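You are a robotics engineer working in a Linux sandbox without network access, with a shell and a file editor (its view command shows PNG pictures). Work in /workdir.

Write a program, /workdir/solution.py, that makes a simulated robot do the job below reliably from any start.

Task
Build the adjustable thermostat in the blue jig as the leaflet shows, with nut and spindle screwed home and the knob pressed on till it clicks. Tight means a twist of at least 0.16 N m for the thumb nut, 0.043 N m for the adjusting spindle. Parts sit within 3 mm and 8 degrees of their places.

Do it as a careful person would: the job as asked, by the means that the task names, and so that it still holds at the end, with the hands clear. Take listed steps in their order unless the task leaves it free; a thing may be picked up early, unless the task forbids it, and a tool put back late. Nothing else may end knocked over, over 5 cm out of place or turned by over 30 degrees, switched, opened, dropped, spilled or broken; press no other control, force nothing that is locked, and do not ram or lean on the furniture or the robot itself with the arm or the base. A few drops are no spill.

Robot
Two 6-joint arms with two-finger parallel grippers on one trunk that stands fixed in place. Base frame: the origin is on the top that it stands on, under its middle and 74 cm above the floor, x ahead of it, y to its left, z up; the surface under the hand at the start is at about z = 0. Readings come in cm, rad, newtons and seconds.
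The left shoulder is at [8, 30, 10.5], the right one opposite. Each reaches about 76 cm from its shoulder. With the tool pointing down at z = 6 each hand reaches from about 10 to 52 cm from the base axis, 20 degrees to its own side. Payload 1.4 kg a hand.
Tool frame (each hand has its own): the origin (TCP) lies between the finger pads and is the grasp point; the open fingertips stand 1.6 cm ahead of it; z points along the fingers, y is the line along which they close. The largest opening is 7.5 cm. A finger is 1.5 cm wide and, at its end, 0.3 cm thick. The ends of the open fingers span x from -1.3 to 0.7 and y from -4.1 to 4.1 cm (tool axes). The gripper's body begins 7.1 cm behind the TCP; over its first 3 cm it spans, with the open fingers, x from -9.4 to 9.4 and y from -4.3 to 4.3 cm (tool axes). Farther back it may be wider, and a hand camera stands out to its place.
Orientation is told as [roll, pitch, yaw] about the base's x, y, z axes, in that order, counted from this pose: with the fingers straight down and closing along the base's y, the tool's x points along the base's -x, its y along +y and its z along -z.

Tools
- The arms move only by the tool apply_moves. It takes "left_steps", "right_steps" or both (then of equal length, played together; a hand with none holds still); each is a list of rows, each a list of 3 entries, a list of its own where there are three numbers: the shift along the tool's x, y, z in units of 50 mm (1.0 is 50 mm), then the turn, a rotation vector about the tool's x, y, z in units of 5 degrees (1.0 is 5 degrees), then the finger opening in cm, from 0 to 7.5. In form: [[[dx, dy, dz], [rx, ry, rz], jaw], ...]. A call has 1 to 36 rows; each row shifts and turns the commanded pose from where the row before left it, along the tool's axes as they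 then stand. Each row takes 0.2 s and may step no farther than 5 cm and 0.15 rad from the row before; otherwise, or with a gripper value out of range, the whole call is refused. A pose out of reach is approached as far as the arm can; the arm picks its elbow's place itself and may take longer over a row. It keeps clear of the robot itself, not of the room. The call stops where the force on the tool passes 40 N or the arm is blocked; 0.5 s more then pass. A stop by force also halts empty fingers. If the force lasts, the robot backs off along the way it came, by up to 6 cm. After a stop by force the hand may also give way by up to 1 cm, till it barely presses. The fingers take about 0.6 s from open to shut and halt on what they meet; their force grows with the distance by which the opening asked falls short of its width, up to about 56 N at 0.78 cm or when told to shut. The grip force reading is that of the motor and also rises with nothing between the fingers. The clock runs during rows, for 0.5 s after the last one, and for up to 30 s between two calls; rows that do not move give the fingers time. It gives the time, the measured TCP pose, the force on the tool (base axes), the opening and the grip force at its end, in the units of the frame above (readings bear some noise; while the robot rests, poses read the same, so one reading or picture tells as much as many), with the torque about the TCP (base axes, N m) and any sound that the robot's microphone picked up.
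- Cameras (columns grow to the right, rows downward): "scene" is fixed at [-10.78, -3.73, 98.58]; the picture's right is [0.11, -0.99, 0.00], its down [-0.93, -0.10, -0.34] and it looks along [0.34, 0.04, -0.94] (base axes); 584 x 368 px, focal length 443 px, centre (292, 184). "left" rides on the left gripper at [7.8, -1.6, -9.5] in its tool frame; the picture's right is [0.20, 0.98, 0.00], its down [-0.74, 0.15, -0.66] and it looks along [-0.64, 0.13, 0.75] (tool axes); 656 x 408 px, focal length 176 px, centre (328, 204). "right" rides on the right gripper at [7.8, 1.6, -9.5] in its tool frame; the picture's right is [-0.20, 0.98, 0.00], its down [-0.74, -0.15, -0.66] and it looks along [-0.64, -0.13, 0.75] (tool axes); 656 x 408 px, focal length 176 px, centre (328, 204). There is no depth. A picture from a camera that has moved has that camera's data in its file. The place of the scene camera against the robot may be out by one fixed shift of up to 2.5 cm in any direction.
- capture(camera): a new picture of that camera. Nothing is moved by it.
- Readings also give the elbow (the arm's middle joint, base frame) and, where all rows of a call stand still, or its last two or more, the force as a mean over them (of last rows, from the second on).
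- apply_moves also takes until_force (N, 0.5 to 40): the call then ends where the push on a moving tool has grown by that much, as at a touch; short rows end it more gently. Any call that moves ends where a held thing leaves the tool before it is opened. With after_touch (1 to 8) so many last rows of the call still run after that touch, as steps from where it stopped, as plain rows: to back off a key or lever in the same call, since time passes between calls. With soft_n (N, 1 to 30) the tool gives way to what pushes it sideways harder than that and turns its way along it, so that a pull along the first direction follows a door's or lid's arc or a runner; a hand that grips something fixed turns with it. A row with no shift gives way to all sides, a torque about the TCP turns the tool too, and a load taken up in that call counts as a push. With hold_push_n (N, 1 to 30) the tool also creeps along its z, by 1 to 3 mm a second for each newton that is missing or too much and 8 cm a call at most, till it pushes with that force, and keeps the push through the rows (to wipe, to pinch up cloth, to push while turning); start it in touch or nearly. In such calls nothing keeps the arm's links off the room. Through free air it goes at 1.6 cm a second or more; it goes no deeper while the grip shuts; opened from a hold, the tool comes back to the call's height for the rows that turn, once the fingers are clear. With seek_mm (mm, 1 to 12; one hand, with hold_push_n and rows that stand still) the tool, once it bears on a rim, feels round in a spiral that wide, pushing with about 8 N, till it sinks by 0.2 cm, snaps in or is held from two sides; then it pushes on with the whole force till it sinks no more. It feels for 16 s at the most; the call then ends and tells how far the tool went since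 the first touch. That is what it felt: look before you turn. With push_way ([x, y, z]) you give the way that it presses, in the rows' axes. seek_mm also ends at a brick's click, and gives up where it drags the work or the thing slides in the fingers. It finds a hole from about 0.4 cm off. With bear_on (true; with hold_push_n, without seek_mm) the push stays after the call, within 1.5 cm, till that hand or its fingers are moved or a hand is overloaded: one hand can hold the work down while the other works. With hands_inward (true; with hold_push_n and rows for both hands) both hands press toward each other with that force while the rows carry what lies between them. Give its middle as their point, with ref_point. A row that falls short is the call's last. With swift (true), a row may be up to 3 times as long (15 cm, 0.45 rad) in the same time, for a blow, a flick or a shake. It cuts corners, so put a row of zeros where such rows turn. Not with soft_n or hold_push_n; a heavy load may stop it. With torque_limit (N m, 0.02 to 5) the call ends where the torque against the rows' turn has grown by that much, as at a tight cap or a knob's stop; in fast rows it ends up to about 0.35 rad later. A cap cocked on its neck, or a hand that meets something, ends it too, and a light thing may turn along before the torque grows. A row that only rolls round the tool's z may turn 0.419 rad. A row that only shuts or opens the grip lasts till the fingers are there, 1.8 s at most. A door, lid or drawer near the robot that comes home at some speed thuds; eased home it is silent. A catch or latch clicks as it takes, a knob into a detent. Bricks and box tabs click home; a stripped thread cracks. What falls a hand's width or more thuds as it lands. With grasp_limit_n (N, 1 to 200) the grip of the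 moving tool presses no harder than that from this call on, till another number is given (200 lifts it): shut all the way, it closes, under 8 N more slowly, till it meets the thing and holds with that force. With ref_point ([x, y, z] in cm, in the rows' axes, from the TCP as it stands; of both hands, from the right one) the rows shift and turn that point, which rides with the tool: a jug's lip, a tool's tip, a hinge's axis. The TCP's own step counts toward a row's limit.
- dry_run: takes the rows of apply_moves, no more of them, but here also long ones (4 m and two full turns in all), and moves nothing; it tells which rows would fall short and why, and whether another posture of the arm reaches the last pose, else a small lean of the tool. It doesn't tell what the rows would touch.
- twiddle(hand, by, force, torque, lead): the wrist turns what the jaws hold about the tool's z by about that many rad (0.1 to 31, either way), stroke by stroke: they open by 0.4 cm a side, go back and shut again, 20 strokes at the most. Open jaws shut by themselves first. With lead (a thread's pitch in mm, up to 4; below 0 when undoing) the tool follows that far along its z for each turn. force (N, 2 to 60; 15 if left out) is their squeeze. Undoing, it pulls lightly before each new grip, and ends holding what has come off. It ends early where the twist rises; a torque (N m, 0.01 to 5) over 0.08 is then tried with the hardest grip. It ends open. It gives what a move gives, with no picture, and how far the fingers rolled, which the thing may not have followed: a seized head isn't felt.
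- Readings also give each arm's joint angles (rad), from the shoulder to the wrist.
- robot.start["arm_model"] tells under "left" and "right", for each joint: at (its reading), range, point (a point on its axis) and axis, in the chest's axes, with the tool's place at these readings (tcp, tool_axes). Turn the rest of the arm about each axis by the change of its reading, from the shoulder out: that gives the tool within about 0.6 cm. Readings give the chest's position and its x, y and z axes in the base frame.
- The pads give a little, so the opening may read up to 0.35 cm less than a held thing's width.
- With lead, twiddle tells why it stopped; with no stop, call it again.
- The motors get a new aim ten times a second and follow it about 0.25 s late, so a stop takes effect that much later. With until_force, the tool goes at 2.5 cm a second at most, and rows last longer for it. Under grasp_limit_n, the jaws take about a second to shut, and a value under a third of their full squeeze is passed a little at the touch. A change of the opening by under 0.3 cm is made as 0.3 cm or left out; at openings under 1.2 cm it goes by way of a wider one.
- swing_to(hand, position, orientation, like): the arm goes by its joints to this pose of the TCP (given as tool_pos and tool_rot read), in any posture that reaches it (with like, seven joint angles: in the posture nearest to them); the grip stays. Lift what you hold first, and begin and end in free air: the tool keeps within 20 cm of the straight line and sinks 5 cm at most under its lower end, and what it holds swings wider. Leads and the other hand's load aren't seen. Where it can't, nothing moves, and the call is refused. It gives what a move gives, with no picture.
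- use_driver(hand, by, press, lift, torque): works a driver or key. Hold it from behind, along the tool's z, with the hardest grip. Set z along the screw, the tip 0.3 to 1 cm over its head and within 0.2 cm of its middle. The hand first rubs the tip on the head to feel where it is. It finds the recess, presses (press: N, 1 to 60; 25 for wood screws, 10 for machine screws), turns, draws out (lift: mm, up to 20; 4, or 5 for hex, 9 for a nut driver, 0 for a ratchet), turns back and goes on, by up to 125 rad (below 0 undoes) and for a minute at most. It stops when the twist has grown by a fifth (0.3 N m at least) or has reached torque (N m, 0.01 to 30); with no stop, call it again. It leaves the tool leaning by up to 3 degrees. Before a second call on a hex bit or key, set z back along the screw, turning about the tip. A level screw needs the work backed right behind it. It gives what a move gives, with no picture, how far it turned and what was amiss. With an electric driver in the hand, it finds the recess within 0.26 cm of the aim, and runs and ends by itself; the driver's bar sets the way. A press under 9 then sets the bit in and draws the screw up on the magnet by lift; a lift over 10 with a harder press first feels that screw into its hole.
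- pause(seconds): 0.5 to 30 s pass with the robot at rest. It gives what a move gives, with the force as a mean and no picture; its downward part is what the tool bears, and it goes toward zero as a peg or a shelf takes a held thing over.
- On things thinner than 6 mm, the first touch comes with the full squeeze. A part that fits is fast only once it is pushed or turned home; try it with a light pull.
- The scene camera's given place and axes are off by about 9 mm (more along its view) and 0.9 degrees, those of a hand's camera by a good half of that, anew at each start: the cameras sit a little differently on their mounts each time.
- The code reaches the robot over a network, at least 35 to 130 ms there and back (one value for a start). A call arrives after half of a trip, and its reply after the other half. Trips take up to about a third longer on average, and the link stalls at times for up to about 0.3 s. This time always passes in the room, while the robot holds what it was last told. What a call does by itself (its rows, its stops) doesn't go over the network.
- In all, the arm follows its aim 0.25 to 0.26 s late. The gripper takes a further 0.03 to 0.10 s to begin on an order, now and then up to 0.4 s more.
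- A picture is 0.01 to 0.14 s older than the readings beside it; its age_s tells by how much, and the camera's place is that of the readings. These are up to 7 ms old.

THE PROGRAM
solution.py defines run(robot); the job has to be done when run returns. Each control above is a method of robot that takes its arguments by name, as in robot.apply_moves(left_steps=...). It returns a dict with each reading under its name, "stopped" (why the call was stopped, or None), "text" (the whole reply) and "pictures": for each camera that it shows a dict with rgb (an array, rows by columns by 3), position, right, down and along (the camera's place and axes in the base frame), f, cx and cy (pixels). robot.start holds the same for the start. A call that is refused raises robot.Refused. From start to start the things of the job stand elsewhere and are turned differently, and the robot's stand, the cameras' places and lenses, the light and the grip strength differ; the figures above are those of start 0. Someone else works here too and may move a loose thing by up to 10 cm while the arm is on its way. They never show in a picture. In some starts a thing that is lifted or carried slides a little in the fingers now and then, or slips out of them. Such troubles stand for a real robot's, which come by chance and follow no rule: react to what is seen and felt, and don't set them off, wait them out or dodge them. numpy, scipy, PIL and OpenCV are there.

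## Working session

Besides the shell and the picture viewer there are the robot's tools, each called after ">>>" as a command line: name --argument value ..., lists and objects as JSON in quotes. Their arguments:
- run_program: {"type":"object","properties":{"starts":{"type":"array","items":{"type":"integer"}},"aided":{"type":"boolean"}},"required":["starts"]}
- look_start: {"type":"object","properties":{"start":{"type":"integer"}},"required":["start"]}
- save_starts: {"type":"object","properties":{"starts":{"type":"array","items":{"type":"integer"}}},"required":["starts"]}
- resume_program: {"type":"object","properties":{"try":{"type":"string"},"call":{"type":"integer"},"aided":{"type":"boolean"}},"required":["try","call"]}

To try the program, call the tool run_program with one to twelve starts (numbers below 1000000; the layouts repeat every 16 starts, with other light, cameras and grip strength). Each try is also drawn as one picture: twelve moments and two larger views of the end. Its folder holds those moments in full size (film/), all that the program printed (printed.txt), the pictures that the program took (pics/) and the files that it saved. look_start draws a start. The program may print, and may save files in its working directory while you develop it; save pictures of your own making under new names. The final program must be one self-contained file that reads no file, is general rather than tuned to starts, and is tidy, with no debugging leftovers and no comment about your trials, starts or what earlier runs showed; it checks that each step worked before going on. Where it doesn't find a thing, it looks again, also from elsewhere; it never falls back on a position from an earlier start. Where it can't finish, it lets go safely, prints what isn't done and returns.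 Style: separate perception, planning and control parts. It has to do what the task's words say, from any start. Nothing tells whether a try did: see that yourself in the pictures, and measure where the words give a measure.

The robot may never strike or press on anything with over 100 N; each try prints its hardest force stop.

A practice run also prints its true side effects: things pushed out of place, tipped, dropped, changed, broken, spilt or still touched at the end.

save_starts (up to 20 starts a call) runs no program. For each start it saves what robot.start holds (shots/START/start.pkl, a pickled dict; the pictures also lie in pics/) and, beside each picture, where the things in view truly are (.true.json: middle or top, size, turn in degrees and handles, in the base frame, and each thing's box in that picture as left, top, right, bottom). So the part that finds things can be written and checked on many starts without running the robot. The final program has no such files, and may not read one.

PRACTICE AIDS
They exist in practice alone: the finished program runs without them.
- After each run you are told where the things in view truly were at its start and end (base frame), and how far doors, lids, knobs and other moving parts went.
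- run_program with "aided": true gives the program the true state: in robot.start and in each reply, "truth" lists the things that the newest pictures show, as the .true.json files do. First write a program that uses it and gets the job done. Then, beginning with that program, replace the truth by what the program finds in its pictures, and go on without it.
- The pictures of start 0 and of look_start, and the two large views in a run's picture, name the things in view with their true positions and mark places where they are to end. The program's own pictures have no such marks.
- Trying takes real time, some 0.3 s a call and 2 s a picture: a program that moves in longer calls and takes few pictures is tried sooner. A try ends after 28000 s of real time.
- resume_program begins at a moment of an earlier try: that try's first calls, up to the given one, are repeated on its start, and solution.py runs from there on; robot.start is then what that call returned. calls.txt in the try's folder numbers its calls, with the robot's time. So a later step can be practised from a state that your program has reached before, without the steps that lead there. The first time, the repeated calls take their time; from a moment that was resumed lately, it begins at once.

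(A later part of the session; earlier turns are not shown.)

```bash
cd /workdir && cat src/d_find.py src/g_scene.py
```

```text
from c_fit import *
# =============================================================================
# Perception: finding things on the table
# =============================================================================

CELL = 0.5
CELLS = np.stack(np.meshgrid(np.arange(-6, 70, CELL), np.arange(-76, 76, CELL), indexing="ij"), -1)
SQUARE_ON = -np.pi / 2       # the yaw of something that faces the robot
FAR_EDGE = 54.0              # nothing farther ahead can be picked up


def at_level(places, level):
    return np.concatenate([places, np.broadcast_to(level, places.shape[:-1])[..., None]], -1)


def box_sum(layer, size):
    """For each cell, the sum over a box of this size around it."""
    cells = tuple(int(s / CELL) // 2 * 2 + 1 for s in size)
    return cv2.boxFilter(layer.astype(np.float32), -1, cells, normalize=False, borderType=cv2.BORDER_CONSTANT)


def distances_to(mask):
    return cv2.distanceTransform((~mask).astype(np.uint8), cv2.DIST_L2, 5) * CELL


def grown(mask, by):
    return distances_to(mask) <= by


def around(point, radius):
    return np.linalg.norm(CELLS - point[:2], axis=-1) < radius


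def at_cells(layer, points):
    """What the layer holds in the cells that these points lie over."""
    cells = np.clip(np.rint((points[..., :2] - CELLS[0, 0]) / CELL).astype(int), 0, np.array(layer.shape) - 1)
    return layer[cells[..., 0], cells[..., 1]]


def footprint(things):
    """The cells that the things stand on."""
    points, mask = at_level(CELLS, 0.1).reshape(-1, 3), np.zeros(CELLS.shape[:2], bool)
    for thing in things:
        mask |= thing.shape.distance(carry(inverse(thing.world), points), 0.1).reshape(mask.shape) < 0.1
    return mask


class Still(View):
    """A frozen view, made ready for searching; `scenery` is what is known to stand on the table."""
    COARSE = 4

    def __init__(self, view, scenery=()):
        self.__dict__.update(view.__dict__, tints=tint_maps(view.rgb, True))
        pixels = np.stack(np.meshgrid(*(np.arange(0, size, self.COARSE) + 1.5 for size in self.size)), -1)
        rays, kernel = self.rays(pixels.reshape(-1, 2)), np.ones((3, 3), np.uint8)
        robot, known = (np.minimum(first_hits(solids, self.camera.place, rays)[0], 1e3).reshape(pixels.shape[:2])
                        for solids in (self.solids, scenery))
        self.ranges = np.where(cv2.erode(robot, kernel) < 1e3, -1.0, cv2.dilate(known, kernel))
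        backed = cv2.resize(np.uint8(self.ranges < 1e3), self.size, interpolation=cv2.INTER_NEAREST)
        self.tints[..., LIGHT] += self.tints[..., DARK] // 4 * 3 * backed      # on a fixture, any grey stands out
        self.tints[..., BLACK] = cv2.dilate(self.tints[..., BLACK], kernel)
        self.blot_out(())

    def blot_out(self, parts):
        """Hides the parts that have been told, so that they are not mistaken for others."""
        mask = np.zeros(self.size[::-1], np.uint8)
        for part in parts:
            pixels, depth = self.project(carry(part.world, part.shape.edges[::3, :3]))
            if depth.min() > 1:
                cv2.fillConvexPoly(mask, cv2.convexHull(np.int32(np.rint(pixels))), 1)
        self.untold = cv2.dilate(mask, np.ones((3, 3), np.uint8)) == 0

    def sample(self, points, facing=UP):
        """The row and column of points on a surface, and the pixels per cm that each is seen with (0: hidden)."""
        pixels, depth = self.project(points)
        framed = self.holds(pixels) & (depth > 1)
        x, y = np.moveaxis(np.rint(pixels * framed[..., None]).astype(int), -1, 0)
        towards = self.camera.place - points
        distance, height = np.linalg.norm(towards, axis=-1), np.maximum((towards * facing).sum(-1), 0)
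        seen = framed & (distance < self.ranges[y // self.COARSE, x // self.COARSE] + 0.5) & (height > 0.4 * distance)
        return (y, x), seen * np.minimum(self.focal * np.sqrt(height / np.maximum(depth, 1) ** 3), 1.3 * self.focal / distance)


def tints_at(stills, points, tints=slice(None), facing=UP):
    """The tints that the stills show at these points, the sharpest counting most, and where they show any."""
    total, weights = 0, 0
    for still in stills:
        pixel, sharpness = still.sample(points, facing)
        weight = np.minimum(sharpness, 10.0) ** 3
        shown = still.tints[(*pixel, tints)]
        total, weights = total + (shown.T * (weight * still.untold[pixel]).T).T, weights + weight
    return (total.T / np.maximum(255 * weights.T, 1e-6)).T, weights > 0


def covered(stills, level):
    """How sure it is that something other than the table lies in each cell: every still that sees it says so."""
    bare, seen = np.zeros(CELLS.shape[:2]), np.zeros(CELLS.shape[:2], bool)
    for still in stills:
        pixel, sharpness = still.sample(at_level(CELLS, level))
        dark, black, pale = np.moveaxis(still.tints[pixel][..., DARK:] / 255, -1, 0)
        bare = np.maximum(bare, (sharpness > 2) * (dark + black) * (1 - pale))
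        seen |= sharpness > 2
    return seen * (1 - bare), seen


def find_fixtures(stills):
    """Rough poses of the jig, the board and the rack: patches of their colour with bare table around."""
    tints, seen = tints_at(stills, at_level(CELLS, 1.2))
    found = {}
    for name, paint in (("jig", "blue"), ("board", "green"), ("rack", "green")):
        size = np.ptp(SHAPES[name].box, axis=0)[:2]
        colour, table = tints[..., TINT_OF[paint]], tints[..., DARK] + tints[..., BLACK]
        inside = box_sum(colour, size) / (box_sum(seen, size) + 0.15 * size.prod() / CELL ** 2)
        border = box_sum(table, size + 5) - box_sum(table, size)
        score = inside * border / (box_sum(seen, size + 5) - box_sum(seen, size) + 20 / CELL ** 2)
        best = np.unravel_index(score.argmax(), score.shape)
        if score[best] > 0.2:
            found[name] = pose((*CELLS[best], 0), SQUARE_ON)
            tints[(np.abs(CELLS - CELLS[best]) < size[::-1] / 2 + 2).all(-1), TINT_OF[paint]] = 0
    return found


def find_leaflets(stills):
    """The standing leaflets: long straight borders, facing the robot, between the table and a pale sheet."""
    pale, count = np.zeros((2, *CELLS.shape[:2]))
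    for still in stills:
        pixel, sharpness = still.sample(at_level(CELLS, 0.0))
        pale, count = pale + (sharpness > 2) * still.tints[(*pixel, PALE)] / 255, count + (sharpness > 2)
    pale, seen = pale / np.maximum(count, 1), count > 0
    width, leaflets = SHAPES["leaflet"].box[1, 0] * 2, []
    along, across = np.arange(-90, 90, CELL), np.arange(20, 80, CELL)

    def turned(layer, yaw):
        """The layer in the axes of a leaflet with this yaw: rows lead away from the robot."""
        places = carry(pose(rotation=yaw), at_level(np.stack(np.meshgrid(along, across), -1), 0.0))
        return cv2.remap(layer.astype(np.float32), np.float32((places[..., :2] - CELLS[0, 0])[..., ::-1] / CELL), None,
                         cv2.INTER_LINEAR)
    while len(leaflets) < 3:
        best = (0.15,)
        for yaw in SQUARE_ON + np.radians(np.arange(-70, 71, 1.5)):
            sheet, table, known = (box_sum(turned(layer, yaw), (0, 2.5)) / 5 for layer in (pale, seen - pale, seen))
            border = np.roll(sheet, -3, 0) * np.roll(table, 3, 0)
            score = box_sum(1.3 * border - 0.3 * np.roll(known, -3, 0), (width - 1, 0)) * CELL / width
            row, column = np.unravel_index(score.argmax(), score.shape)
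            best = max(best, (score[row, column], yaw, along[column], across[row]))
        if len(best) == 1:
            break
        leaflets.append(Frame(pose(rotation=best[1]) @ pose((*best[2:], 0)), None, SHAPES["leaflet"], "leaflet"))
        pale, seen = (layer * ~grown(footprint(leaflets), 3.0) for layer in (pale, seen))
    return leaflets


def find_strangers(stills, things):
    """The cells in which something stands that is none of the known things."""
    tints = tints_at(stills, at_level(CELLS, 0.6))[0]
    filled = (tints[..., :LIGHT].sum(-1) > 0.4) | ((covered(stills, 0.4)[0] > 0.5) & (tints[..., LIGHT] > 0.4))
    filled &= ~grown(footprint(things), 1.3) & (CELLS[..., 0] < FAR_EDGE)
    return filled & (box_sum(filled, (2.0, 2.0)) * CELL ** 2 > 1.2)


# =============================================================================
# Perception: telling the parts
# =============================================================================

Guess = collections.namedtuple("Guess", "score where level")      # level: it lies squarely on the table or a ledge
BY_SIZE = ("bracket", "bridge", "bimetal", "copper", "brass", "spindle", "spacer", "ring", "nut", "knob", "washer", "tube", "pin")
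CLARITY = {"knob": 0.75, "nut": 0.88}      # the share of their edges that show at best
POSSIBLE, LIKELY, SURE = 0.6, 0.97, 1.12      # scores of guesses
LEVELS = {"jig": (2.19,), "board": (BOARD_TOP, PEG_SEAT), "rack": (RACK_FLOOR, RAIL_TOP)}


def attitudes_of(name, fallen):
    return ["lying" if name == "spindle" else "upright"] + fallen * TUMBLES.get(name, [])


def attitude_of(name, where):
    """The attitude that is nearest to this pose."""
    return max(attitudes_of(name, True), key=lambda attitude: turn(ATTITUDES[attitude])[2] @ where[2, :3])


def heights_under(points, things):
    """How high the table or the things reach at these points, seen from above."""
    eye = np.r_[points[:, :2].mean(0), 1000.0]
    rays = unit(points - eye)
    return np.maximum(eye[2] + rays[:, 2] * first_hits(things, eye, rays)[0], 0.0)


def grounded(shape, where):
    """The pose, shifted up or down till the part touches the table."""
    return pose(-carry(where, shape.edges[:, :3])[:, 2].min() * UP) @ where


def draped(shape, where, things):
    """The pose in which a part that is laid there comes to rest on the table and the things."""
    for freedom in (0.3, 0.2, 0.1, 0.03, 0.0):
        points, middle = carry(where, shape.edges[::2, :3]), carry(where, shape.edges[:, :3].mean(0))
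        rises = np.c_[np.ones(len(points)), np.cross(points - middle, UP)[:, :2]]
        lift, *tilt = linprog([1, 0, 0], -rises, points[:, 2] - heights_under(points, things),
                              bounds=[(None, None)] + 2 * [(-freedom, freedom)]).x
        where = pose(middle + lift * UP, (*tilt, 0)) @ pose(-middle) @ where
    return where


class Stencil:
    """Points on a part at rest over the origin and around it, the way they face, and the part's tints."""
    INNER = 24

    def __init__(self, name, attitude):
        shape, step, random = SHAPES[name], 0.05, np.random.default_rng(0)
        rest = pose(rotation=ATTITUDES[attitude])
        rest = rest if attitude == "upright" else draped(shape, rest, [])
        corners = carry(rest, shape.edges[:, :3])
        low, high = corners.min(0), corners.max(0)
        places = np.stack(np.meshgrid(*(np.arange(low[k] - 1, high[k] + 1, step) for k in (0, 1))), -1)
        eye = np.array([0, 0, 500.0])
        rays = unit(at_level(places, 0.0).reshape(-1, 3) - eye)
        distance, _, piece = first_hits([Frame(rest, None, shape)], eye, rays)
        solid = np.isfinite(distance).reshape(places.shape[:2])
        depth, gap = (cv2.distanceTransform(np.uint8(mask), cv2.DIST_L2, 5).ravel() * step for mask in (solid, ~solid))
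        inner = np.r_[depth.argmax(), random.choice(np.flatnonzero(depth > min(0.1, 0.6 * depth.max())), self.INNER - 1)]
        outer = random.choice(np.flatnonzero((gap > 0.35) & (gap < 0.6)), 20)
        tops = eye + rays[inner] * distance[inner, None]
        origin = np.r_[tops[0, :2], 0.0]
        self.rest, self.probes = pose(-origin) @ rest, 1
        self.points = np.vstack([tops, at_level(places.reshape(-1, 2)[outer], np.median(tops[:, 2]))]) - origin
        self.facing = np.tile(UP, (len(self.points), 1))
        self.tints = np.array([TINT_OF.get(shape.pieces[k].paint, BLACK) for k in piece[np.r_[inner, 20 * [inner[0]]]]])
        if name == "knob":
            self._use_upright_faces(*shape.box[1, 1:], attitude == "lying")

    def _use_upright_faces(self, radius, length, lying):
        """For a glossy round part, whose upper faces shine like the table."""
        count, inner = np.arange(len(self.points)), np.arange(len(self.points))[:, None] < self.INNER
        outward = np.c_[np.cos(2.4 * count), np.sin(2.4 * count), 0 * count]
        if lying:
            points, facing = 0.6 * radius * outward + np.outer(count % 2 * length, UP), np.outer(count % 2 * 2 - 1, UP)
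        else:
            points, facing = radius * outward + np.outer(0.5 + count % 3 / 4, UP), outward
        self.points = np.where(inner, carry(self.rest, points), (radius + 0.6) * outward)
        self.facing, self.probes = np.where(inner, facing @ self.rest[:3, :3].T, unit(outward + UP)), 5

    def contrast(self, stills, poses, stride=1):
        """How much more the part's tints show in it than around it, with the stencil at each of these poses."""
        points, facing = carry_all(poses, self.points[::stride]), self.facing[::stride] @ np.swapaxes(poses[:, :3, :3], 1, 2)
        shown, seen = tints_at(stills, points, self.tints[::stride], facing)
        inner, outer = (((shown * seen)[:, some].sum(1) + guess) / (seen[:, some].sum(1) + 1)
                        for some, guess in ((slice(self.INNER // stride), 0.2), (slice(self.INNER // stride, None), 0.2)))
        return inner - outer


stencil = functools.cache(Stencil)


def resting_places(area, fixtures, shape, props):
    """Points of the area on the table, on the fixtures' ledges, and wherever the props may hold a part up."""
    shifts = CELL * np.array([(0, 0), (0.5, 0), (0, 0.5), (0.5, 0.5)][:4 if shape.radius < 2 else 1])
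    layers = [(area & ~footprint(fixtures), 0.0)]
    for fixture in fixtures:
        for level in LEVELS[fixture.name]:
            ledge = footprint([fixture])
            if level == PEG_SEAT:
                pegs = carry(fixture.world, at_level(np.array(BOARD_PEGS), 0.0))[:, :2]
                ledge &= np.linalg.norm(CELLS[:, :, None] - pegs, axis=-1).min(-1) < 1.4
            layers.append((area & ledge, level))
    heights = heights_under(at_level(CELLS, 0.0).reshape(-1, 3), props).reshape(area.shape)
    for level in np.arange(0.8, heights.max(), 0.8):
        layers.append((area & (heights < level + 0.4) & grown(heights > level - 0.4, shape.radius), level))
    return np.vstack([at_level(CELLS[mask] + shift, level) for mask, level in layers for shift in shifts])


def likely_poses(stills, name, attitude, places, count=20):
    """The poses at which the part's tints show in it and not around it, best first."""
    pattern = stencil(name, attitude)
    probes = slice(pattern.probes)
    shown = tints_at(stills, places[:, None] + pattern.points[probes], pattern.tints[probes], pattern.facing[probes])[0].max(1)
    places = places[np.argsort(-shown)[:min((shown > 0.08).sum(), 2000 * pattern.probes)]]
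    period = 2 * np.pi if attitude == "lying" else np.pi / 12 if name in ROUND else np.pi / 2 if name == "tube" else 2 * np.pi
    yaws = np.arange(0, period - 0.01, np.pi / 12)
    place, yaw = np.indices((len(places), len(yaws))).reshape(2, -1)
    poses = np.array([pose(rotation=angle) for angle in yaws])[yaw]
    poses[:, :3, 3], yaws = places[place], yaws[yaw]
    for stride, keep in ((4, 1500), (1, 500)):
        contrast = pattern.contrast(stills, poses, stride)
        best = np.argsort(-contrast)[:min(keep, (contrast > 0.08).sum())]
        poses, yaws = poses[best], yaws[best]
    found = []
    while len(poses) and len(found) < count:
        found.append(poses[0] @ pattern.rest)
        apart = np.abs(poses[:, :3, 3] - poses[0, :3, 3]) > [0.8, 0.8, 0.1]
        distinct = apart.any(1) | (np.abs(wrap(yaws - yaws[0], period)) > 0.6)
        poses, yaws = poses[distinct], yaws[distinct]
    return found


def appraise(stills, name, attitude, where, others, level, fallen):
    """Fits a part near this pose to the stills that show it best; edges and tints make up the score."""
    belief, pattern = Belief(), stencil(name, attitude)
    on_rails = abs(carry(where, carry(inverse(pattern.rest), np.zeros(3)))[2] - RAIL_TOP) < 0.01
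    sink, lean = (0.25, 0.12) if not level else (0.12, 0.085) if on_rails else (0.02, 0.005)
    part = belief.reset(Frame(where, None, SHAPES[name], name), spread(0.0, 0.0))
    belief.widen(part, spread((0.33, 0.33, sink), (lean, lean, 0.12)), np.eye(3))
    laid, inner = where @ inverse(pattern.rest), slice(pattern.INNER)
    sharpness = np.array([np.minimum(still.sample(carry(laid, pattern.points[inner]), pattern.facing[inner])[1], 12).mean()
                          for still in stills])
    views = [copy.copy(stills[k]) for k in np.argsort(-sharpness)[:4] if sharpness[k] > 0.55 * sharpness.max()]
    if not views:
        return Guess(0.0, where, level)
    for view in views:
        view.camera = belief.reset(Frame(view.camera.world), spread(0.05, 0.003))
    fit = Fit(belief, [(view, [part]) for view in views], others)
    edges = min(fit.match(part) / CLARITY.get(name, 1.0), 1.0) * fit.seen(part) / (fit.seen(part) + 4)
    tints = min(pattern.contrast(stills, (part.world @ inverse(pattern.rest))[None])[0], 0.85)
    found, due = sum(contour.tally_mark(part) for contour in fit.contours) if fallen and name in MARKS else (0, 0)
    return Guess(edges + 0.5 * tints + 0.5 * (found - 0.5 * due) / (due + 12), part.world, level)


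def is_alike(name, first, second):
    """Whether the part looks the same at both poses."""
    step, middle = inverse(first) @ second, SHAPES[name].middle
    turned = tilt_of(step) if name in (*ROUND, "tube") else np.linalg.norm(turn_of(step[:3, :3]))
    return np.linalg.norm(carry(step, middle) - middle) < 0.6 and (turned < 0.4 or turned > 2.7 and name in REVERSIBLE)


def guess_part(stills, name, places, others, props):
    """The distinct poses that a part may have, best first; if there are props, it has fallen among them."""
    guesses, shape = [], SHAPES[name]
    for attitude in attitudes_of(name, bool(props)):
        for rank, where in enumerate(likely_poses(stills, name, attitude, places)):
            if rank > 5 and max(guess.score for guess in guesses) > SURE:
                break
            lodged = draped(shape, where, props) if props else where
            level = np.abs((lodged - where)[2] @ np.c_[shape.box, [1, 1]].T).max() < 0.15
            for start in (where, lodged)[:2 - level]:
                guesses.append(appraise(stills, name, attitude, start, others, level, bool(props)))
    guesses.sort(key=lambda guess: -guess.score)
    return [guess for k, guess in enumerate(guesses) if not any(is_alike(name, guess.where, g.where) for g in guesses[:k])]
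from f_arm import *
from d_find import *
# =============================================================================
# Perception: the scene
# =============================================================================

SLIDE = np.array([0.4, 0.02, 0.3, 0.06, 0.18, 0.03])      # how a part may slide and turn between the pads


class Scene:
    """Everything that is known to be on the table, kept up to date from pictures."""

    def __init__(self, robot):
        self.belief = Belief()
        self.rig = Rig(robot, self.belief)
        self.fixtures, self.parts, self.leaflets = {}, [], []
        self.strangers = np.zeros(CELLS.shape[:2], bool)
        self.to_strangers = np.zeros(CELLS.shape[:2])      # till it has been seen, anything may stand anywhere
        self.trunk = Frame(np.eye(4), None, SHAPES["trunk"])

    @property
    def things(self):
        return [*self.fixtures.values(), *self.parts]

    @property
    def robot_solids(self):
        return [self.trunk] + [solid for arm in self.rig.arms for solid in arm.solids]

    def add_part(self, name, where, level=True):
        part = Frame(where, None, SHAPES[name], name)
        self.parts.append(part)
        self.rest(part, where, 0.2, 0.07)
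        if not level:
            self.belief.widen(part, spread((0, 0, 0.15), (0.06, 0.06, 0)), np.eye(3))
        elif name in PLATES:
            self.belief.widen(part, spread((0, 0, 0.03), (0.02, 0.02, 0)))
        return part

    def rest(self, part, where, shift, angle, parent=None):
        """Notes that the part lies level there, give or take so much sideways and about the vertical."""
        part.put(where, parent)
        spun = part.name in ROUND and abs(where[2, 2]) > 0.98
        self.belief.reset(part, spread((shift, shift, 0.015), (0.004, 0.004, 1e-4 if spun else angle)), np.eye(3))

    # ---- following things ----

    def _fit(self, views, things, **options):
        sightings = []
        for view in views:
            back = inverse(view.camera.world)
            near = [thing for thing in things for middle in [carry(back, thing.middle)]
                    if middle[2] > -thing.shape.radius and np.linalg.norm(middle) < 20 + 4 * thing.shape.radius]
            sightings.append((view, near or things[:3]))
        robot = self.robot_solids if not views[0].solids else []
        return Fit(self.belief, sightings, self.things + self.leaflets + robot, **options)

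    def _fit_hands(self, views, things):
        """Fits the views to things at rest; a hand whose view does not match gets a second try with more doubt."""
        before, fixtures = self.belief.snapshot(), list(self.fixtures.values())
        fit = self._fit(views, things)
        astray = [contour.view.camera.parent for contour in fit.contours
                  for found, count in [contour.tally(fixtures)] if count > 50 and found < 0.65 * count]
        if astray:
            first = self.belief.snapshot()
            self.belief.restore(before)
            for hand in astray:
                self.belief.widen(hand, spread(0.4, 0.02))
            second = self._fit(views, things)
            if second.match(*fixtures) > fit.match(*fixtures) + 0.08:
                return second
            self.belief.restore(first)
        return fit

    def relocate(self, part, views, fit, pivot, doubt, lead=40):
        """Moves the part to where it shows plainly better than in this fit, within a doubt about a pivot."""
        best, need = self.belief.snapshot(), fit.evidence(part) + lead
        for where in fit.rivals(part, pivot, doubt):
            part.put(where, part.parent)
            self.belief.reset(part, spread(0.03, 0.015))
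            trial = self._fit(views, [part], only=[part])
            if trial.evidence(part) > need and trial.match(part, faint=True) > 0.66:
                best, need, fit = self.belief.snapshot(), trial.evidence(part), trial
        self.belief.restore(best)
        return fit

    def fit(self, views, wary=False):
        """Brings the belief in line with these views of the present moment: first the hands, then their loads.

        A load is suspected of having slid if it matches badly, or if one is `wary`."""
        loads = {arm.load: arm for arm in self.rig.arms if arm.load}
        fit = self._fit_hands(views, [thing for thing in self.things if thing not in loads])
        for part, arm in loads.items():
            held = self._fit(views, [part])
            if held.seen(part, faint=True) > 40 and (wary or held.match(part, faint=True) < 0.6):
                held = self.relocate(part, views, held, arm.hand.world @ pose((0.12, 0, TIP - 0.3)), SLIDE)
            fit.contours += held.contours
        return fit

    def look(self, *arms, wary=False):
        return self.fit([arm.view() for arm in arms], wary)

    @staticmethod
    def shown(fit, part):
        return fit.match(part) / CLARITY.get(part.name, 1.0)

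    def fit_fingers(self, arm):
        """Finds how the camera sits on its hand from the fingers' outline; tells whether that has worked."""
        view, before = arm.view(), self.belief.snapshot()
        offsets = np.random.default_rng(0).multivariate_normal(np.zeros(6), self.belief.of(arm.camera), 12)
        for offset in (np.zeros(6), *offsets):
            arm.camera.nudge(offset)
            if Fit(self.belief, [(view, arm.fingers)], arm.body).match(*arm.fingers) > 0.75:
                return True
            self.belief.restore(before)
        return False

    # ---- finding things ----

    def keep_view(self, arm):
        """A frozen view whose camera stays in the belief, so that it can be fitted later."""
        view = arm.view().freeze(self.robot_solids)
        self.belief.reset(view.camera, spread(0.0, 0.0))
        self.belief.mix(view.camera, 0.0, arm.hand, twist_rates(arm.camera.local))
        self.belief.mix(view.camera, 1.0, arm.camera, np.eye(6))
        return view

    def frozen_views(self, *arms):
        views = [arm.view() for arm in arms]
        self.fit(views)
        return [view.freeze(self.robot_solids) for view in views]

    def still(self, arm):
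        return Still(*self.frozen_views(arm), [*self.fixtures.values(), *self.leaflets])

    def measure(self, part, where, views):
        """Fits the part afresh to frozen views, starting from this pose."""
        self.rest(part, where, 0.04, 0.04, part.parent)
        lean = 0.06 if part.name == "pin" else 0.02
        self.belief.widen(part, spread((0, 0, 0.05), (lean, lean, 0)))
        return self._fit(views, [part])

    def find_scenery(self, views, least_match):
        """Finds the fixtures and the leaflets in kept views; the arms' faults come out with them."""
        fixtures = {name: Frame(np.eye(4), None, SHAPES[name], name) for name in LEVELS}
        for fixture in fixtures.values():
            self.belief.reset(fixture, spread((2, 2, 1e-3), (1e-4, 1e-4, 0.05)))
        before = self.belief.snapshot()
        for _ in range(4):
            found = find_fixtures([Still(view) for view in views])
            if len(found) < len(fixtures):
                break
            self.belief.covariance = before[0].copy()
            for name, where in found.items():
                fixtures[name].put(where)
            fit = Fit(self.belief, [(view, list(fixtures.values())) for view in views])
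            if min(fit.match(fixture) for fixture in fixtures.values()) > least_match:
                self.fixtures, self.leaflets = fixtures, find_leaflets([Still(view) for view in views])
                return True
        self.belief.restore(before)
        return False

    def identify(self, stills, name, area, least_score, fallen):
        """Adds the part where the stills show it best; gives it, or None, and places that need a closer look."""
        for still in stills:
            still.blot_out(self.parts)
        props = self.things if fallen else []
        places = resting_places(area, list(self.fixtures.values()), SHAPES[name], props)
        guesses = [guess._replace(score=guess.score - 0.1 * at_cells(self.strangers, guess.where[:3, 3]))
                   for guess in guess_part(stills, name, places, self.things + self.leaflets, props)]
        guesses.sort(key=lambda guess: -guess.score)
        if not guesses or guesses[0].score < least_score:
            return None, [guess.where for guess in guesses[:2] if guess.score > POSSIBLE]
        best = guesses[0]
        rivals = [guess.where for guess in guesses[1:3] if guess.score > best.score - 0.12
                  and (name != "spacer" or np.linalg.norm(twist_between(guess.where, best.where)[:3]) < 2)]
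        return self.add_part(name, best.where, best.level), [best.where, *rivals] if rivals or best.score < SURE else []

    def note_strangers(self, stills):
        for still in stills:
            still.blot_out(self.parts)
        self.strangers = find_strangers(stills, self.things + self.leaflets)
        self.to_strangers = distances_to(self.strangers)
```

```bash
cd /workdir && cat src/h_plan.py
```

```text
from g_scene import *
# =============================================================================
# Planning: grips, viewpoints and routes
# =============================================================================

# The pads meet a part at (x, z), with the fingertips reaching past that by the bite.  The hand has one of the
# yaws about the part's axis, any lean about the line between its pads, and the skew about its own axis.
Contact = collections.namedtuple("Contact", "x z bite width yaws skew", defaults=[0.0])
Grip = collections.namedtuple("Grip", "flaw hand width")
Transfer = collections.namedtuple("Transfer", "merit arm hold width goal")

ONE, ALONG, ACROSS = (0.0,), (0.0, np.pi), (np.pi / 2, -np.pi / 2)
QUARTERS = ALONG + ACROSS
CONTACTS = {
    "bracket": [(STUD_X, 2.3, 0.8, 0.49, QUARTERS), (3.3, 2.1, 0.7, 1.2, ALONG), (3.3, 2.1, 0.7, 0.69, ACROSS)],
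    "bimetal": [(x, 0.06, 0.38, 1.8, ALONG) for x in (-0.65, -0.45, -0.2, 0.3)],
    "copper": [(x, 0.06, 0.36, 1.8, ALONG) for x in (0.0, 0.3, 0.55)],
    "brass": [(x, 0.06, 0.36, 1.8, ALONG) for x in (0.15, 0.4, 0.65)],
    "bridge": [(x, 0.1, 0.55, 1.8, ALONG) for x in (2.2, 2.5, 2.8, 3.1, 3.4)],
    "tube": [(0, 1.55, 0.5, 0.85, ONE)], "pin": [(0, 1.0, 0.33, 0.4, ONE)],
    "spacer": [(0, 0.42, 0.33, 2.21, ONE)], "ring": [(0, 0.25, 0.25, 2.42, ONE)],
    "washer": [(0, 0.09, 0.15, 1.41, ONE)], "nut": [(0, 0.9, 0.45, 2.4, ONE)],
    "knob": [(0, 0.9, 0.6, 2.56, ONE)], "spindle": [(0, 2.5, 0.42, 1.8, ONE)],
}
# Poorer holds, for a part that lies where there is no room for the others.
SPARE_CONTACTS = {
    "bimetal": [(x, 0.06, 0.38, 1.38 - 0.054 * x, ALONG) for x in (1.9, 2.2, 2.5)],
    "copper": [(-2.3, 0.06, 0.4, 0.65, ALONG)], "brass": [(-2.3, 0.06, 0.4, 0.81, ALONG)],
}
# Holds that only serve to shift a part or to turn it over.
ROUGH_CONTACTS = {
    "bimetal": [(CUP_X, 0.06, 0.38, 1.16, ALONG)], "copper": [(3.0, 0.06, 0.36, 0.74, ALONG)],
    "brass": [(3.6, 0.06, 0.36, 0.61, ALONG), (3.1, -0.25, 0.1, 0.4, ALONG)],
    "bridge": [(x, 0.1, 0.4, 1.8, ALONG) for x in (-0.6, 1.0, 4.5, 5.6)],
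    "spindle": [(0, 2.5, 0.42, 2.0, ONE, skew) for skew in (0.45, -0.45)],
}
SHALLOW_BITES = ((0.25, 0.4), (0.12, 0.8))      # and how much poorer they are
PAD_PLACE = {"nut": 0.0, "spindle": 0.0, "knob": 0.0, "pin": 0.4, "tube": 0.25}      # along the tool's x
LEANS = np.radians(np.arange(-180, 180, 5))
PARKED = np.array([0.0, -0.5, 2.2, 0.05, np.pi / 2, 0.0])
RIGHTING_TILTS = (0.0, 0.15, 0.35, 0.7, 1.15, 1.3, 1.65, 1.85)      # at which a part is let go to topple the rest of the way
SPARE_GAP = 0.8       # how much wider than a part the fingers open
ROUTE_MARGIN = 1.5
ARM_MARGIN = 2.5      # how much more room the arms leave each other
STRANGER_HEIGHT = 9.5       # how tall things are taken to be that do not belong to the kit


def raised(poses, height):
    return pose(height * UP) @ poses


def spins_of(name):
    """The turns about its axis that leave a part as it was."""
    count = 24 if name in ROUND else 4 if name == "tube" else 1
    return np.array([pose(rotation=angle) for angle in np.arange(count) * 2 * np.pi / count])


def finger_room(points, gap):
    """How near points in the tool frame come to the fingers."""
    return min(shape.distance(points - [0, side * gap / 2, 0], 1.0).min(initial=1.0)
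               for shape, side in zip(FINGERS, (1, -1)))


def in_sight(solids, eye, points):
    """Which of the points none of the solids hides from the eye."""
    return first_hits(solids, eye, unit(points - eye))[0] > np.linalg.norm(points - eye, axis=1) - 0.12


def clearances(gaps, points):
    """What is left of the gaps at points of a hand, which needs more room the farther from its tips."""
    return gaps - 0.06 * (TIP - points[:, 2])


def levelling(where):
    """How a part stands to the table, whatever its place and yaw: the row of its pose that gives heights."""
    return tuple(np.round(where[2], 2))


def hand_on(name, contact, rotation, bite, slope):
    """The hand's pose in the part's frame; a hand whose x slopes up or down holds with its pads' low corner."""
    corner = TIP_FAR + 0.25 if slope > 0 else TIP_NEAR - 0.32
    on_pad = np.interp(abs(slope) * (name != "spindle"), (0.05, 0.25), (PAD_PLACE.get(name, 0.12), corner))
    return pose((contact.x, 0, contact.z), rotation) @ pose((-on_pad, 0, bite - TIP))


@functools.cache
def grips_between(name, start, goal, rough):
    """Grips that keep the hand off the table with the part at both levellings, best first."""
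    rows, options, grips = np.swapaxes([start, goal] @ spins_of(name), 0, 1), [], []
    for table, flaw in ((CONTACTS, 0.0), (SPARE_CONTACTS, 0.8), (ROUGH_CONTACTS, 0.8))[:2 + rough]:
        for contact in (Contact(*entry) for entry in table.get(name, [])):
            for yaw, lean in itertools.product(contact.yaws, LEANS):
                rotation = turn(yaw * UP) @ turn((0, lean, 0)) @ TOOL_DOWN @ turn(contact.skew * UP)
                steepest = rows[[0, 1], (rows[..., :3] @ rotation[:, 2]).argmin(1)]
                tilt = np.arccos(np.clip(-steepest[:, :3] @ rotation[:, 2], -1, 1)).max()
                options.append((tilt, flaw, contact, rotation, steepest))
    least = min(option[0] for option in options)
    for tilt, flaw, contact, rotation, steepest in options:
        bites = [(contact.bite, 0.0)] + [entry for entry in SHALLOW_BITES if entry[0] < contact.bite - 0.1]
        for bite, poorer in bites * int(tilt < min(least + 0.54, 1.4)):
            hand = hand_on(name, contact, rotation, bite, steepest[0, :3] @ rotation[:, 0])
            points = hand_points(round(contact.width + SPARE_GAP, 1))
            heights = steepest[:, :3] @ carry(hand, points).T + steepest[:, 3:]
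            if clearances(heights, points).min() > -0.11:
                if finger_room(carry(inverse(hand), SHAPES[name].edges[:, :3]), contact.width + 0.1) > 0:
                    grips.append(Grip(0.8 * (tilt - least) + flaw + poorer, hand, contact.width))
    return sorted(grips, key=lambda grip: grip.flaw)


@functools.cache
def releases_for(name):
    """Tilted poses on and just over the table, and the tilt that the part surely topples to from each."""
    shape, releases = SHAPES[name], []
    axes = [(0, 1, 0)] if name in (*ROUND, "tube") else [(0, 1, 0), (0, -1, 0), (1, 0, 0), (-1, 0, 0)]
    for tilt, axis in itertools.product(RIGHTING_TILTS, np.array(axes)):
        end = pose(rotation=(tilt + 0.1) * axis)
        for _ in range(4):
            end = draped(shape, end, [])
        releases += [(raised(grounded(shape, pose(rotation=tilt * axis)), drop), tilt_of(end)) for drop in (0.0, 0.5, 1.0)]
    return releases


class Planner:
    """Finds postures and routes that keep the arms clear of the table, its things and each other."""

    def __init__(self, scene):
        self.scene, self.random = scene, np.random.default_rng(1)
        self.whim = 0.0      # how far chance sways the choice of a grip, so that one that failed is not kept to
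        self.stances = {}

    # ---- room ----

    def _gaps(self, points, things, within):
        """Each point's distance from the table and the things, up to a limit."""
        flat = points.reshape(-1, 3)
        beside, above = at_cells(self.scene.to_strangers, flat), flat[:, 2] - STRANGER_HEIGHT
        gaps = np.minimum(np.minimum(flat[:, 2], within), np.hypot(beside, np.maximum(above, 0)) - 0.5)
        tree = cKDTree(flat, balanced_tree=False, compact_nodes=False)
        for thing in things:
            near = tree.query_ball_point(thing.middle, thing.shape.radius + within)
            if near:
                gaps[near] = np.minimum(gaps[near], thing.shape.distance(carry(inverse(thing.world), flat[near]), within))
        return gaps.reshape(points.shape[:-1])

    def _arm_room(self, arm, postures, company=None):
        """The room around the arm's links, with the other arm as it is or in each posture of `company`."""
        balls, other = arm.balls(postures), self.scene.rig.other(arm)
        hand, links = slice(len(HAND_BALLS) + 1), slice(len(HAND_BALLS), OWN_BASE.start)

        def apart(first, first_radii, second, second_radii):
            distance = np.linalg.norm(first[..., :, None, :] - second[..., None, :, :], axis=-1)
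            return (distance - first_radii[:, None] - second_radii).min((-1, -2))
        return np.min([(self._gaps(balls[..., links, :], self.scene.leaflets, 8.0) - BALL_RADII[links]).min(-1),
                       (np.linalg.norm(balls[..., :2], axis=-1) - BALL_RADII).min(-1) - 4.0,
                       apart(balls[..., hand, :], BALL_RADII[hand], balls[..., OWN_BASE, :], BALL_RADII[OWN_BASE]),
                       *(apart(balls, BALL_RADII + ARM_MARGIN, other.balls(q), BALL_RADII) for q in company or [other.q])], axis=0)

    def _things(self, but=None):
        held = [arm.load for arm in self.scene.rig.arms]
        return [thing for thing in self.scene.things + self.scene.leaflets if thing is not but and thing not in held]

    def room(self, arm, postures):
        """The room around the arm, its hand and its load in each posture."""
        points = hand_points(np.ceil(arm.gap * 2) / 2)[::2]
        if arm.load:
            points = np.vstack([points, carry(arm.load.local, arm.load.shape.edges[::12, :3])])
        gaps = self._gaps(carry_all(arm.hand_pose(postures), points), self._things(), 2 * ROUTE_MARGIN)
        return np.minimum(gaps.min(-1), self._arm_room(arm, postures))

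    def _hand_room(self, hand, width, things):
        """The room around a hand at work, shut and open; parts of it that are far from the tips need more."""
        gaps = (round(width, 1), round(width + SPARE_GAP, 1))
        points = np.vstack([hand_points(gap) for gap in gaps])
        outer = clearances(self._gaps(carry(hand, points), things, 2.0), points).min()
        near = [carry(inverse(hand) @ thing.world, thing.shape.edges[::2, :3]) for thing in things
                if np.linalg.norm(thing.middle - hand[:3, 3]) < thing.shape.radius + 7]
        return min(outer, *(finger_room(np.vstack(near), gap) for gap in gaps)) if near else outer

    # ---- grips ----

    @staticmethod
    def _is_allowed(arm, hand):
        """Whether the robot lets the hand work there, with some play towards the arm's own foot."""
        nearer = pose(0.8 * unit((arm.foot.place - hand[:3, 3]) * [1, 1, 0]) - 0.4 * UP) @ hand
        return arm.may_take(arm.posture(nearer)[0])

    def _best_stance(self, arm, grip, part, places, rise):
        hands, things, best = places @ grip.hand, self._things(part), None
        postures, margins = arm.posture(np.array([hands, raised(hands, rise)]))
        steep = hands[:, 2, 2] < hands[:, 2, 2].min() + 0.015
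        usable = np.flatnonzero((margins.min(0) > 0.045) & steep)
        if not len(usable):
            return None
        room = self._arm_room(arm, postures, [PARKED]).min(0)
        ease = np.minimum(margins.min(0), 0.3) - 0.04 * np.abs(postures[0, :, 5]) + 0.08 * np.minimum(room - 4.0, 0)
        ease -= self.whim * self.random.random(len(ease))
        for k in sorted(usable, key=lambda k: -ease[k]):
            if room[k] < -2.5 or (best and ease[k] + 0.8 < best[0] + 0.02):
                continue
            touching, hovering = (self._hand_room(raised(hands[k], lift), grip.width, things) for lift in (0.0, 0.5))
            sights = carry(places[k], part.shape.edges[::8, :3])
            seen = in_sight(things, carry(hands[k], arm.camera.local[:3, 3]) - 3.0 * UP, sights).mean()
            merit = ease[k] + 1.5 * min(touching, 0.2) + min(hovering, 0.5) - 1.5 * (1 - seen)
            if touching > -0.11 and hovering > 0.12 and (best is None or merit > best[0]):
                if room[k] > 5.5 or self._is_allowed(arm, hands[k]):
                    best = (merit, places[k])
        return best

    def _stance(self, arm, grip, part, where, rise):
        """The best spin of the part at this pose to work at with this grip, as (merit, pose), or None."""
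        key = (arm.side, grip.hand.tobytes(), where.tobytes())
        if key not in self.stances:
            self.stances[key] = self._best_stance(arm, grip, part, where @ spins_of(part.name), rise)
        return self.stances[key]

    def _transfer(self, part, start, goal, rise, rough=False):
        """The best way to take the part from its start to the goal in one grip, or None."""
        grips, best = grips_between(part.name, levelling(start), levelling(goal), rough), None
        for grip, arm in itertools.product(grips, self.scene.rig.arms):
            if best and 2.2 - grip.flaw < best.merit:
                break
            pick = self._stance(arm, grip, part, start, 2.0)
            place = pick and self._stance(arm, grip, part, goal, rise)
            if place and (best is None or pick[0] + place[0] - grip.flaw > best.merit):
                spin = inverse(start) @ pick[1]
                best = Transfer(pick[0] + place[0] - grip.flaw, arm, spin @ grip.hand, grip.width, place[1] @ inverse(spin))
        return best

    def free_spots(self, part, rest, near):
        """Poses of the part on the open table, resting like this, roughly in the order of their distance from a point."""
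        rest = pose(-carry(rest, part.shape.middle) * [1, 1, 0]) @ rest
        taken = footprint([*self._things(part), self.scene.trunk]) | (self.scene.to_strangers < 3)
        cells = CELLS[~grown(taken, part.shape.radius + 2.5) & (CELLS[..., 0] > 10) & (CELLS[..., 0] < 45)]
        order = np.argsort(np.linalg.norm(cells - near[:2], axis=1) * self.random.uniform(1, 4, len(cells)))
        return (pose((*cell, 0), self.random.uniform(-np.pi, np.pi)) @ rest for cell in cells[order[:40]])

    def _righting(self, part, start, near):
        """A transfer to the table that leaves the part nearer to upright once it has toppled, or None."""
        for rest, end_tilt in releases_for(part.name):
            if end_tilt < tilt_of(start) - 0.7 and grips_between(part.name, levelling(start), levelling(rest), True):
                options = (self._transfer(part, start, spot, 2.0, True) for spot in self.free_spots(part, rest, near))
                options = list(itertools.islice(filter(None, options), 3))
                if options:
                    return max(options, key=lambda way: way.merit)
        return None

    def move_for(self, part, goal, rise):
        """The next transfer that brings the part on towards the goal, or None, and whether it ends there.

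        If one grip will not do, the part is first righted, or shifted to a spot from which it goes on."""
        self.stances, near, options = {}, (2 * goal[:3, 3] + part.place) / 3, []
        attitude = attitude_of(part.name, part.world)
        tumbled = attitude in TUMBLES.get(part.name, [])
        way = self._transfer(part, part.world, goal, rise)
        if way:
            return way, True
        way = self._righting(part, part.world, near) if tumbled else None
        if way:
            return way, False
        for spot in self.free_spots(part, stencil(part.name, attitude).rest, near):
            first = self._transfer(part, part.world, spot, 2.0, True)
            second = first and (self._transfer(part, spot, goal, rise) or tumbled and self._righting(part, spot, near))
            if second:
                options.append((first.merit + 2 * second.merit, first))
            if len(options) > 2:
                break
        return max(options, key=lambda option: option[0])[1] if options else None, False

    def stroke(self, hand):
        """The arm that can best roll round this upright hand's axis, and the hand's turns in a clockwise stroke."""
        options = []
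        for arm in self.scene.rig.arms:
            outward = hand[:2, 3] - arm.foot.place[:2]
            angles = yaw_of(hand @ pose(rotation=TOOL_DOWN)) - np.arctan2(*outward[::-1]) + np.linspace(-1.9, 1.9, 17)
            turns = np.array([pose(rotation=angle) for angle in angles])
            margins = arm.posture(np.array([hand @ turns, raised(hand @ turns, 1.0)]))[1].min(0)
            options.append((np.minimum(margins, 0.3).sum() - 10 * (margins.min() < 0.04), arm, turns))
        return max(options, key=lambda option: option[0])[1:]

    # ---- viewpoints ----

    def viewpoint(self, arm, sights, distances, elevations, merit=None, company=()):
        """A route to a posture from which the arm's camera sees these points well, or None.

        `company` are poses that the other hand is going to take meanwhile."""
        count, uniform, target, other = 12000, self.random.uniform, sights.mean(0), self.scene.rig.other(arm)
        azimuth, elevation = uniform(-np.pi, np.pi, count), uniform(*elevations, count)
        towards = np.c_[np.cos(elevation) * np.cos(azimuth), np.cos(elevation) * np.sin(azimuth), np.sin(elevation)]
        eyes = target + towards * uniform(*distances, count)[:, None]
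        leans = Rotation.from_rotvec(self.random.normal(0, 0.45, (count, 3)) * [1, 1, 0]).as_matrix()
        cameras = np.tile(np.eye(4), (count, 1, 1))
        cameras[:, :3, :3] = leans @ turns_about(UP, uniform(-np.pi, np.pi, count)) @ TOOL_DOWN @ arm.camera.local[:3, :3]
        cameras[:, :3, 3] = eyes
        x, y, depth = np.einsum("na,nab->bn", target - eyes, cameras[:, :3, :3])
        postures, margins = arm.posture(cameras @ inverse(arm.camera.local))
        framed = (np.abs(x) < 1.2 * depth) & (np.abs(y) < 0.75 * depth)
        past_hand = (y < -0.4 * depth) | (np.abs(x) > (0.75 + 0.04 * arm.gap) * depth + 0.55 * y)
        usable = np.flatnonzero(framed & past_hand & (margins > 0.06))
        worth = -0.05 * np.linalg.norm(eyes - target, axis=1) - 0.03 * depth - 0.08 * np.abs(postures - arm.q).max(1)
        worth = worth + (merit(towards) if merit else 0)
        theirs = [other.q] + [other.posture(hand)[0] for hand in company]
        usable = usable[self._arm_room(arm, postures[usable], theirs) > ROUTE_MARGIN]
        usable = usable[np.argsort(-worth[usable])[:400]]
        usable = usable[self.room(arm, postures[usable]) > ROUTE_MARGIN][:60] if len(usable) else usable
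        standing = self._things() + [self.scene.trunk, *other.links, other.foot]
        moments = [standing + other.solids_at(hand) for hand in company or [other.hand.world]]
        for k in usable:
            local, own = carry(inverse(cameras[k]), sights), arm.solids_at(cameras[k] @ inverse(arm.camera.local))
            shown = (np.abs(local[:, :2]) < [1.6, 1.0] * local[:, 2:]).all(1) & in_sight(own, eyes[k], sights)
            worth[k] += 3.0 * np.mean([shown & in_sight(solids, eyes[k], sights) for solids in moments])
        for k in usable[np.argsort(-worth[usable])[:8]]:
            if "no clear posture" not in arm.objection(postures[k:k + 1]):
                route = self.route(arm, postures[k], 15)
                if route:
                    return route
        return None

    # ---- routes ----

    def _is_clear(self, arm, stations, margin):
        legs = [np.linspace(a, b, int(np.abs(b - a) @ [45, 45, 35, 25, 20, 12] / 2.0) + 2) for a, b in zip(stations, stations[1:])]
        postures = np.vstack(legs)
        tips = arm.hand_pose(postures)[:, :3, 3]
        room, needed = self.room(arm, postures), margin
        for end in (0, -1):
            spare = min(0.7 * room[end], room[end] - 0.1) - 0.3 * (ROUTE_MARGIN - margin)
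            needed = np.minimum(needed, spare + 0.1 * margin * np.linalg.norm(tips - tips[end], axis=1))
        ease = arm.kinematics.margin(postures)
        if (room < needed).any() or ease.min() < min(ease[0], ease[-1], 0.03) - 0.01:
            return False
        return not arm.objection(postures[np.linspace(1, len(postures) - 1, 24).astype(int)])

    def route(self, arm, goal, tries=150, margin=ROUTE_MARGIN):
        """Postures that lead the arm to the goal posture: straight, over the top, or by a random way."""
        start, back, limits = arm.q, -SHOULDER, arm.kinematics.range
        ways = [[start + back * lift] * (lift > 0) + [goal + back * sink] * (sink > 0)
                for lift, sink in itertools.product((0, 0.12, 0.25, 0.45), repeat=2)]
        ways.sort(key=lambda way: np.linalg.norm(np.diff([start, *way, goal], axis=0), axis=1).sum())
        for size in np.linspace(0.15, 0.7, tries):
            lift, sink = self.random.choice((0.1, 0.25), 2)
            between = (start + goal) / 2 + back * 0.4 + self.random.normal(0, size, 6)
            ways.append([start + back * lift, np.clip(between, limits[:, 0] + 0.15, limits[:, 1] - 0.15), goal + back * sink])
        for way in ways:
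            route = [*(np.clip(q, limits[:, 0] + 0.05, limits[:, 1] - 0.05) for q in way), goal]
            if self._is_clear(arm, [start, *route], margin):
                return route
        return None

    def way_out(self, arm):
        """A nearby posture with more room, which the arm reaches without coming nearer to anything; or None."""
        steps = self.random.normal(0, 0.07, (120, 1, 6)) * [1, 1, 1, 1.5, 1.5, 1]
        postures = arm.q + steps * np.array([0.0, 0.3, 0.65, 1.0])[:, None]
        room = np.minimum(self.room(arm, postures), 20 * arm.kinematics.margin(postures))
        for k in np.argsort(-room[:, -1])[:15]:
            if room[k].min() > room[k, 0] - 0.1 and not arm.objection(postures[k, 1:]):
                return postures[k, -1]
        return None
```

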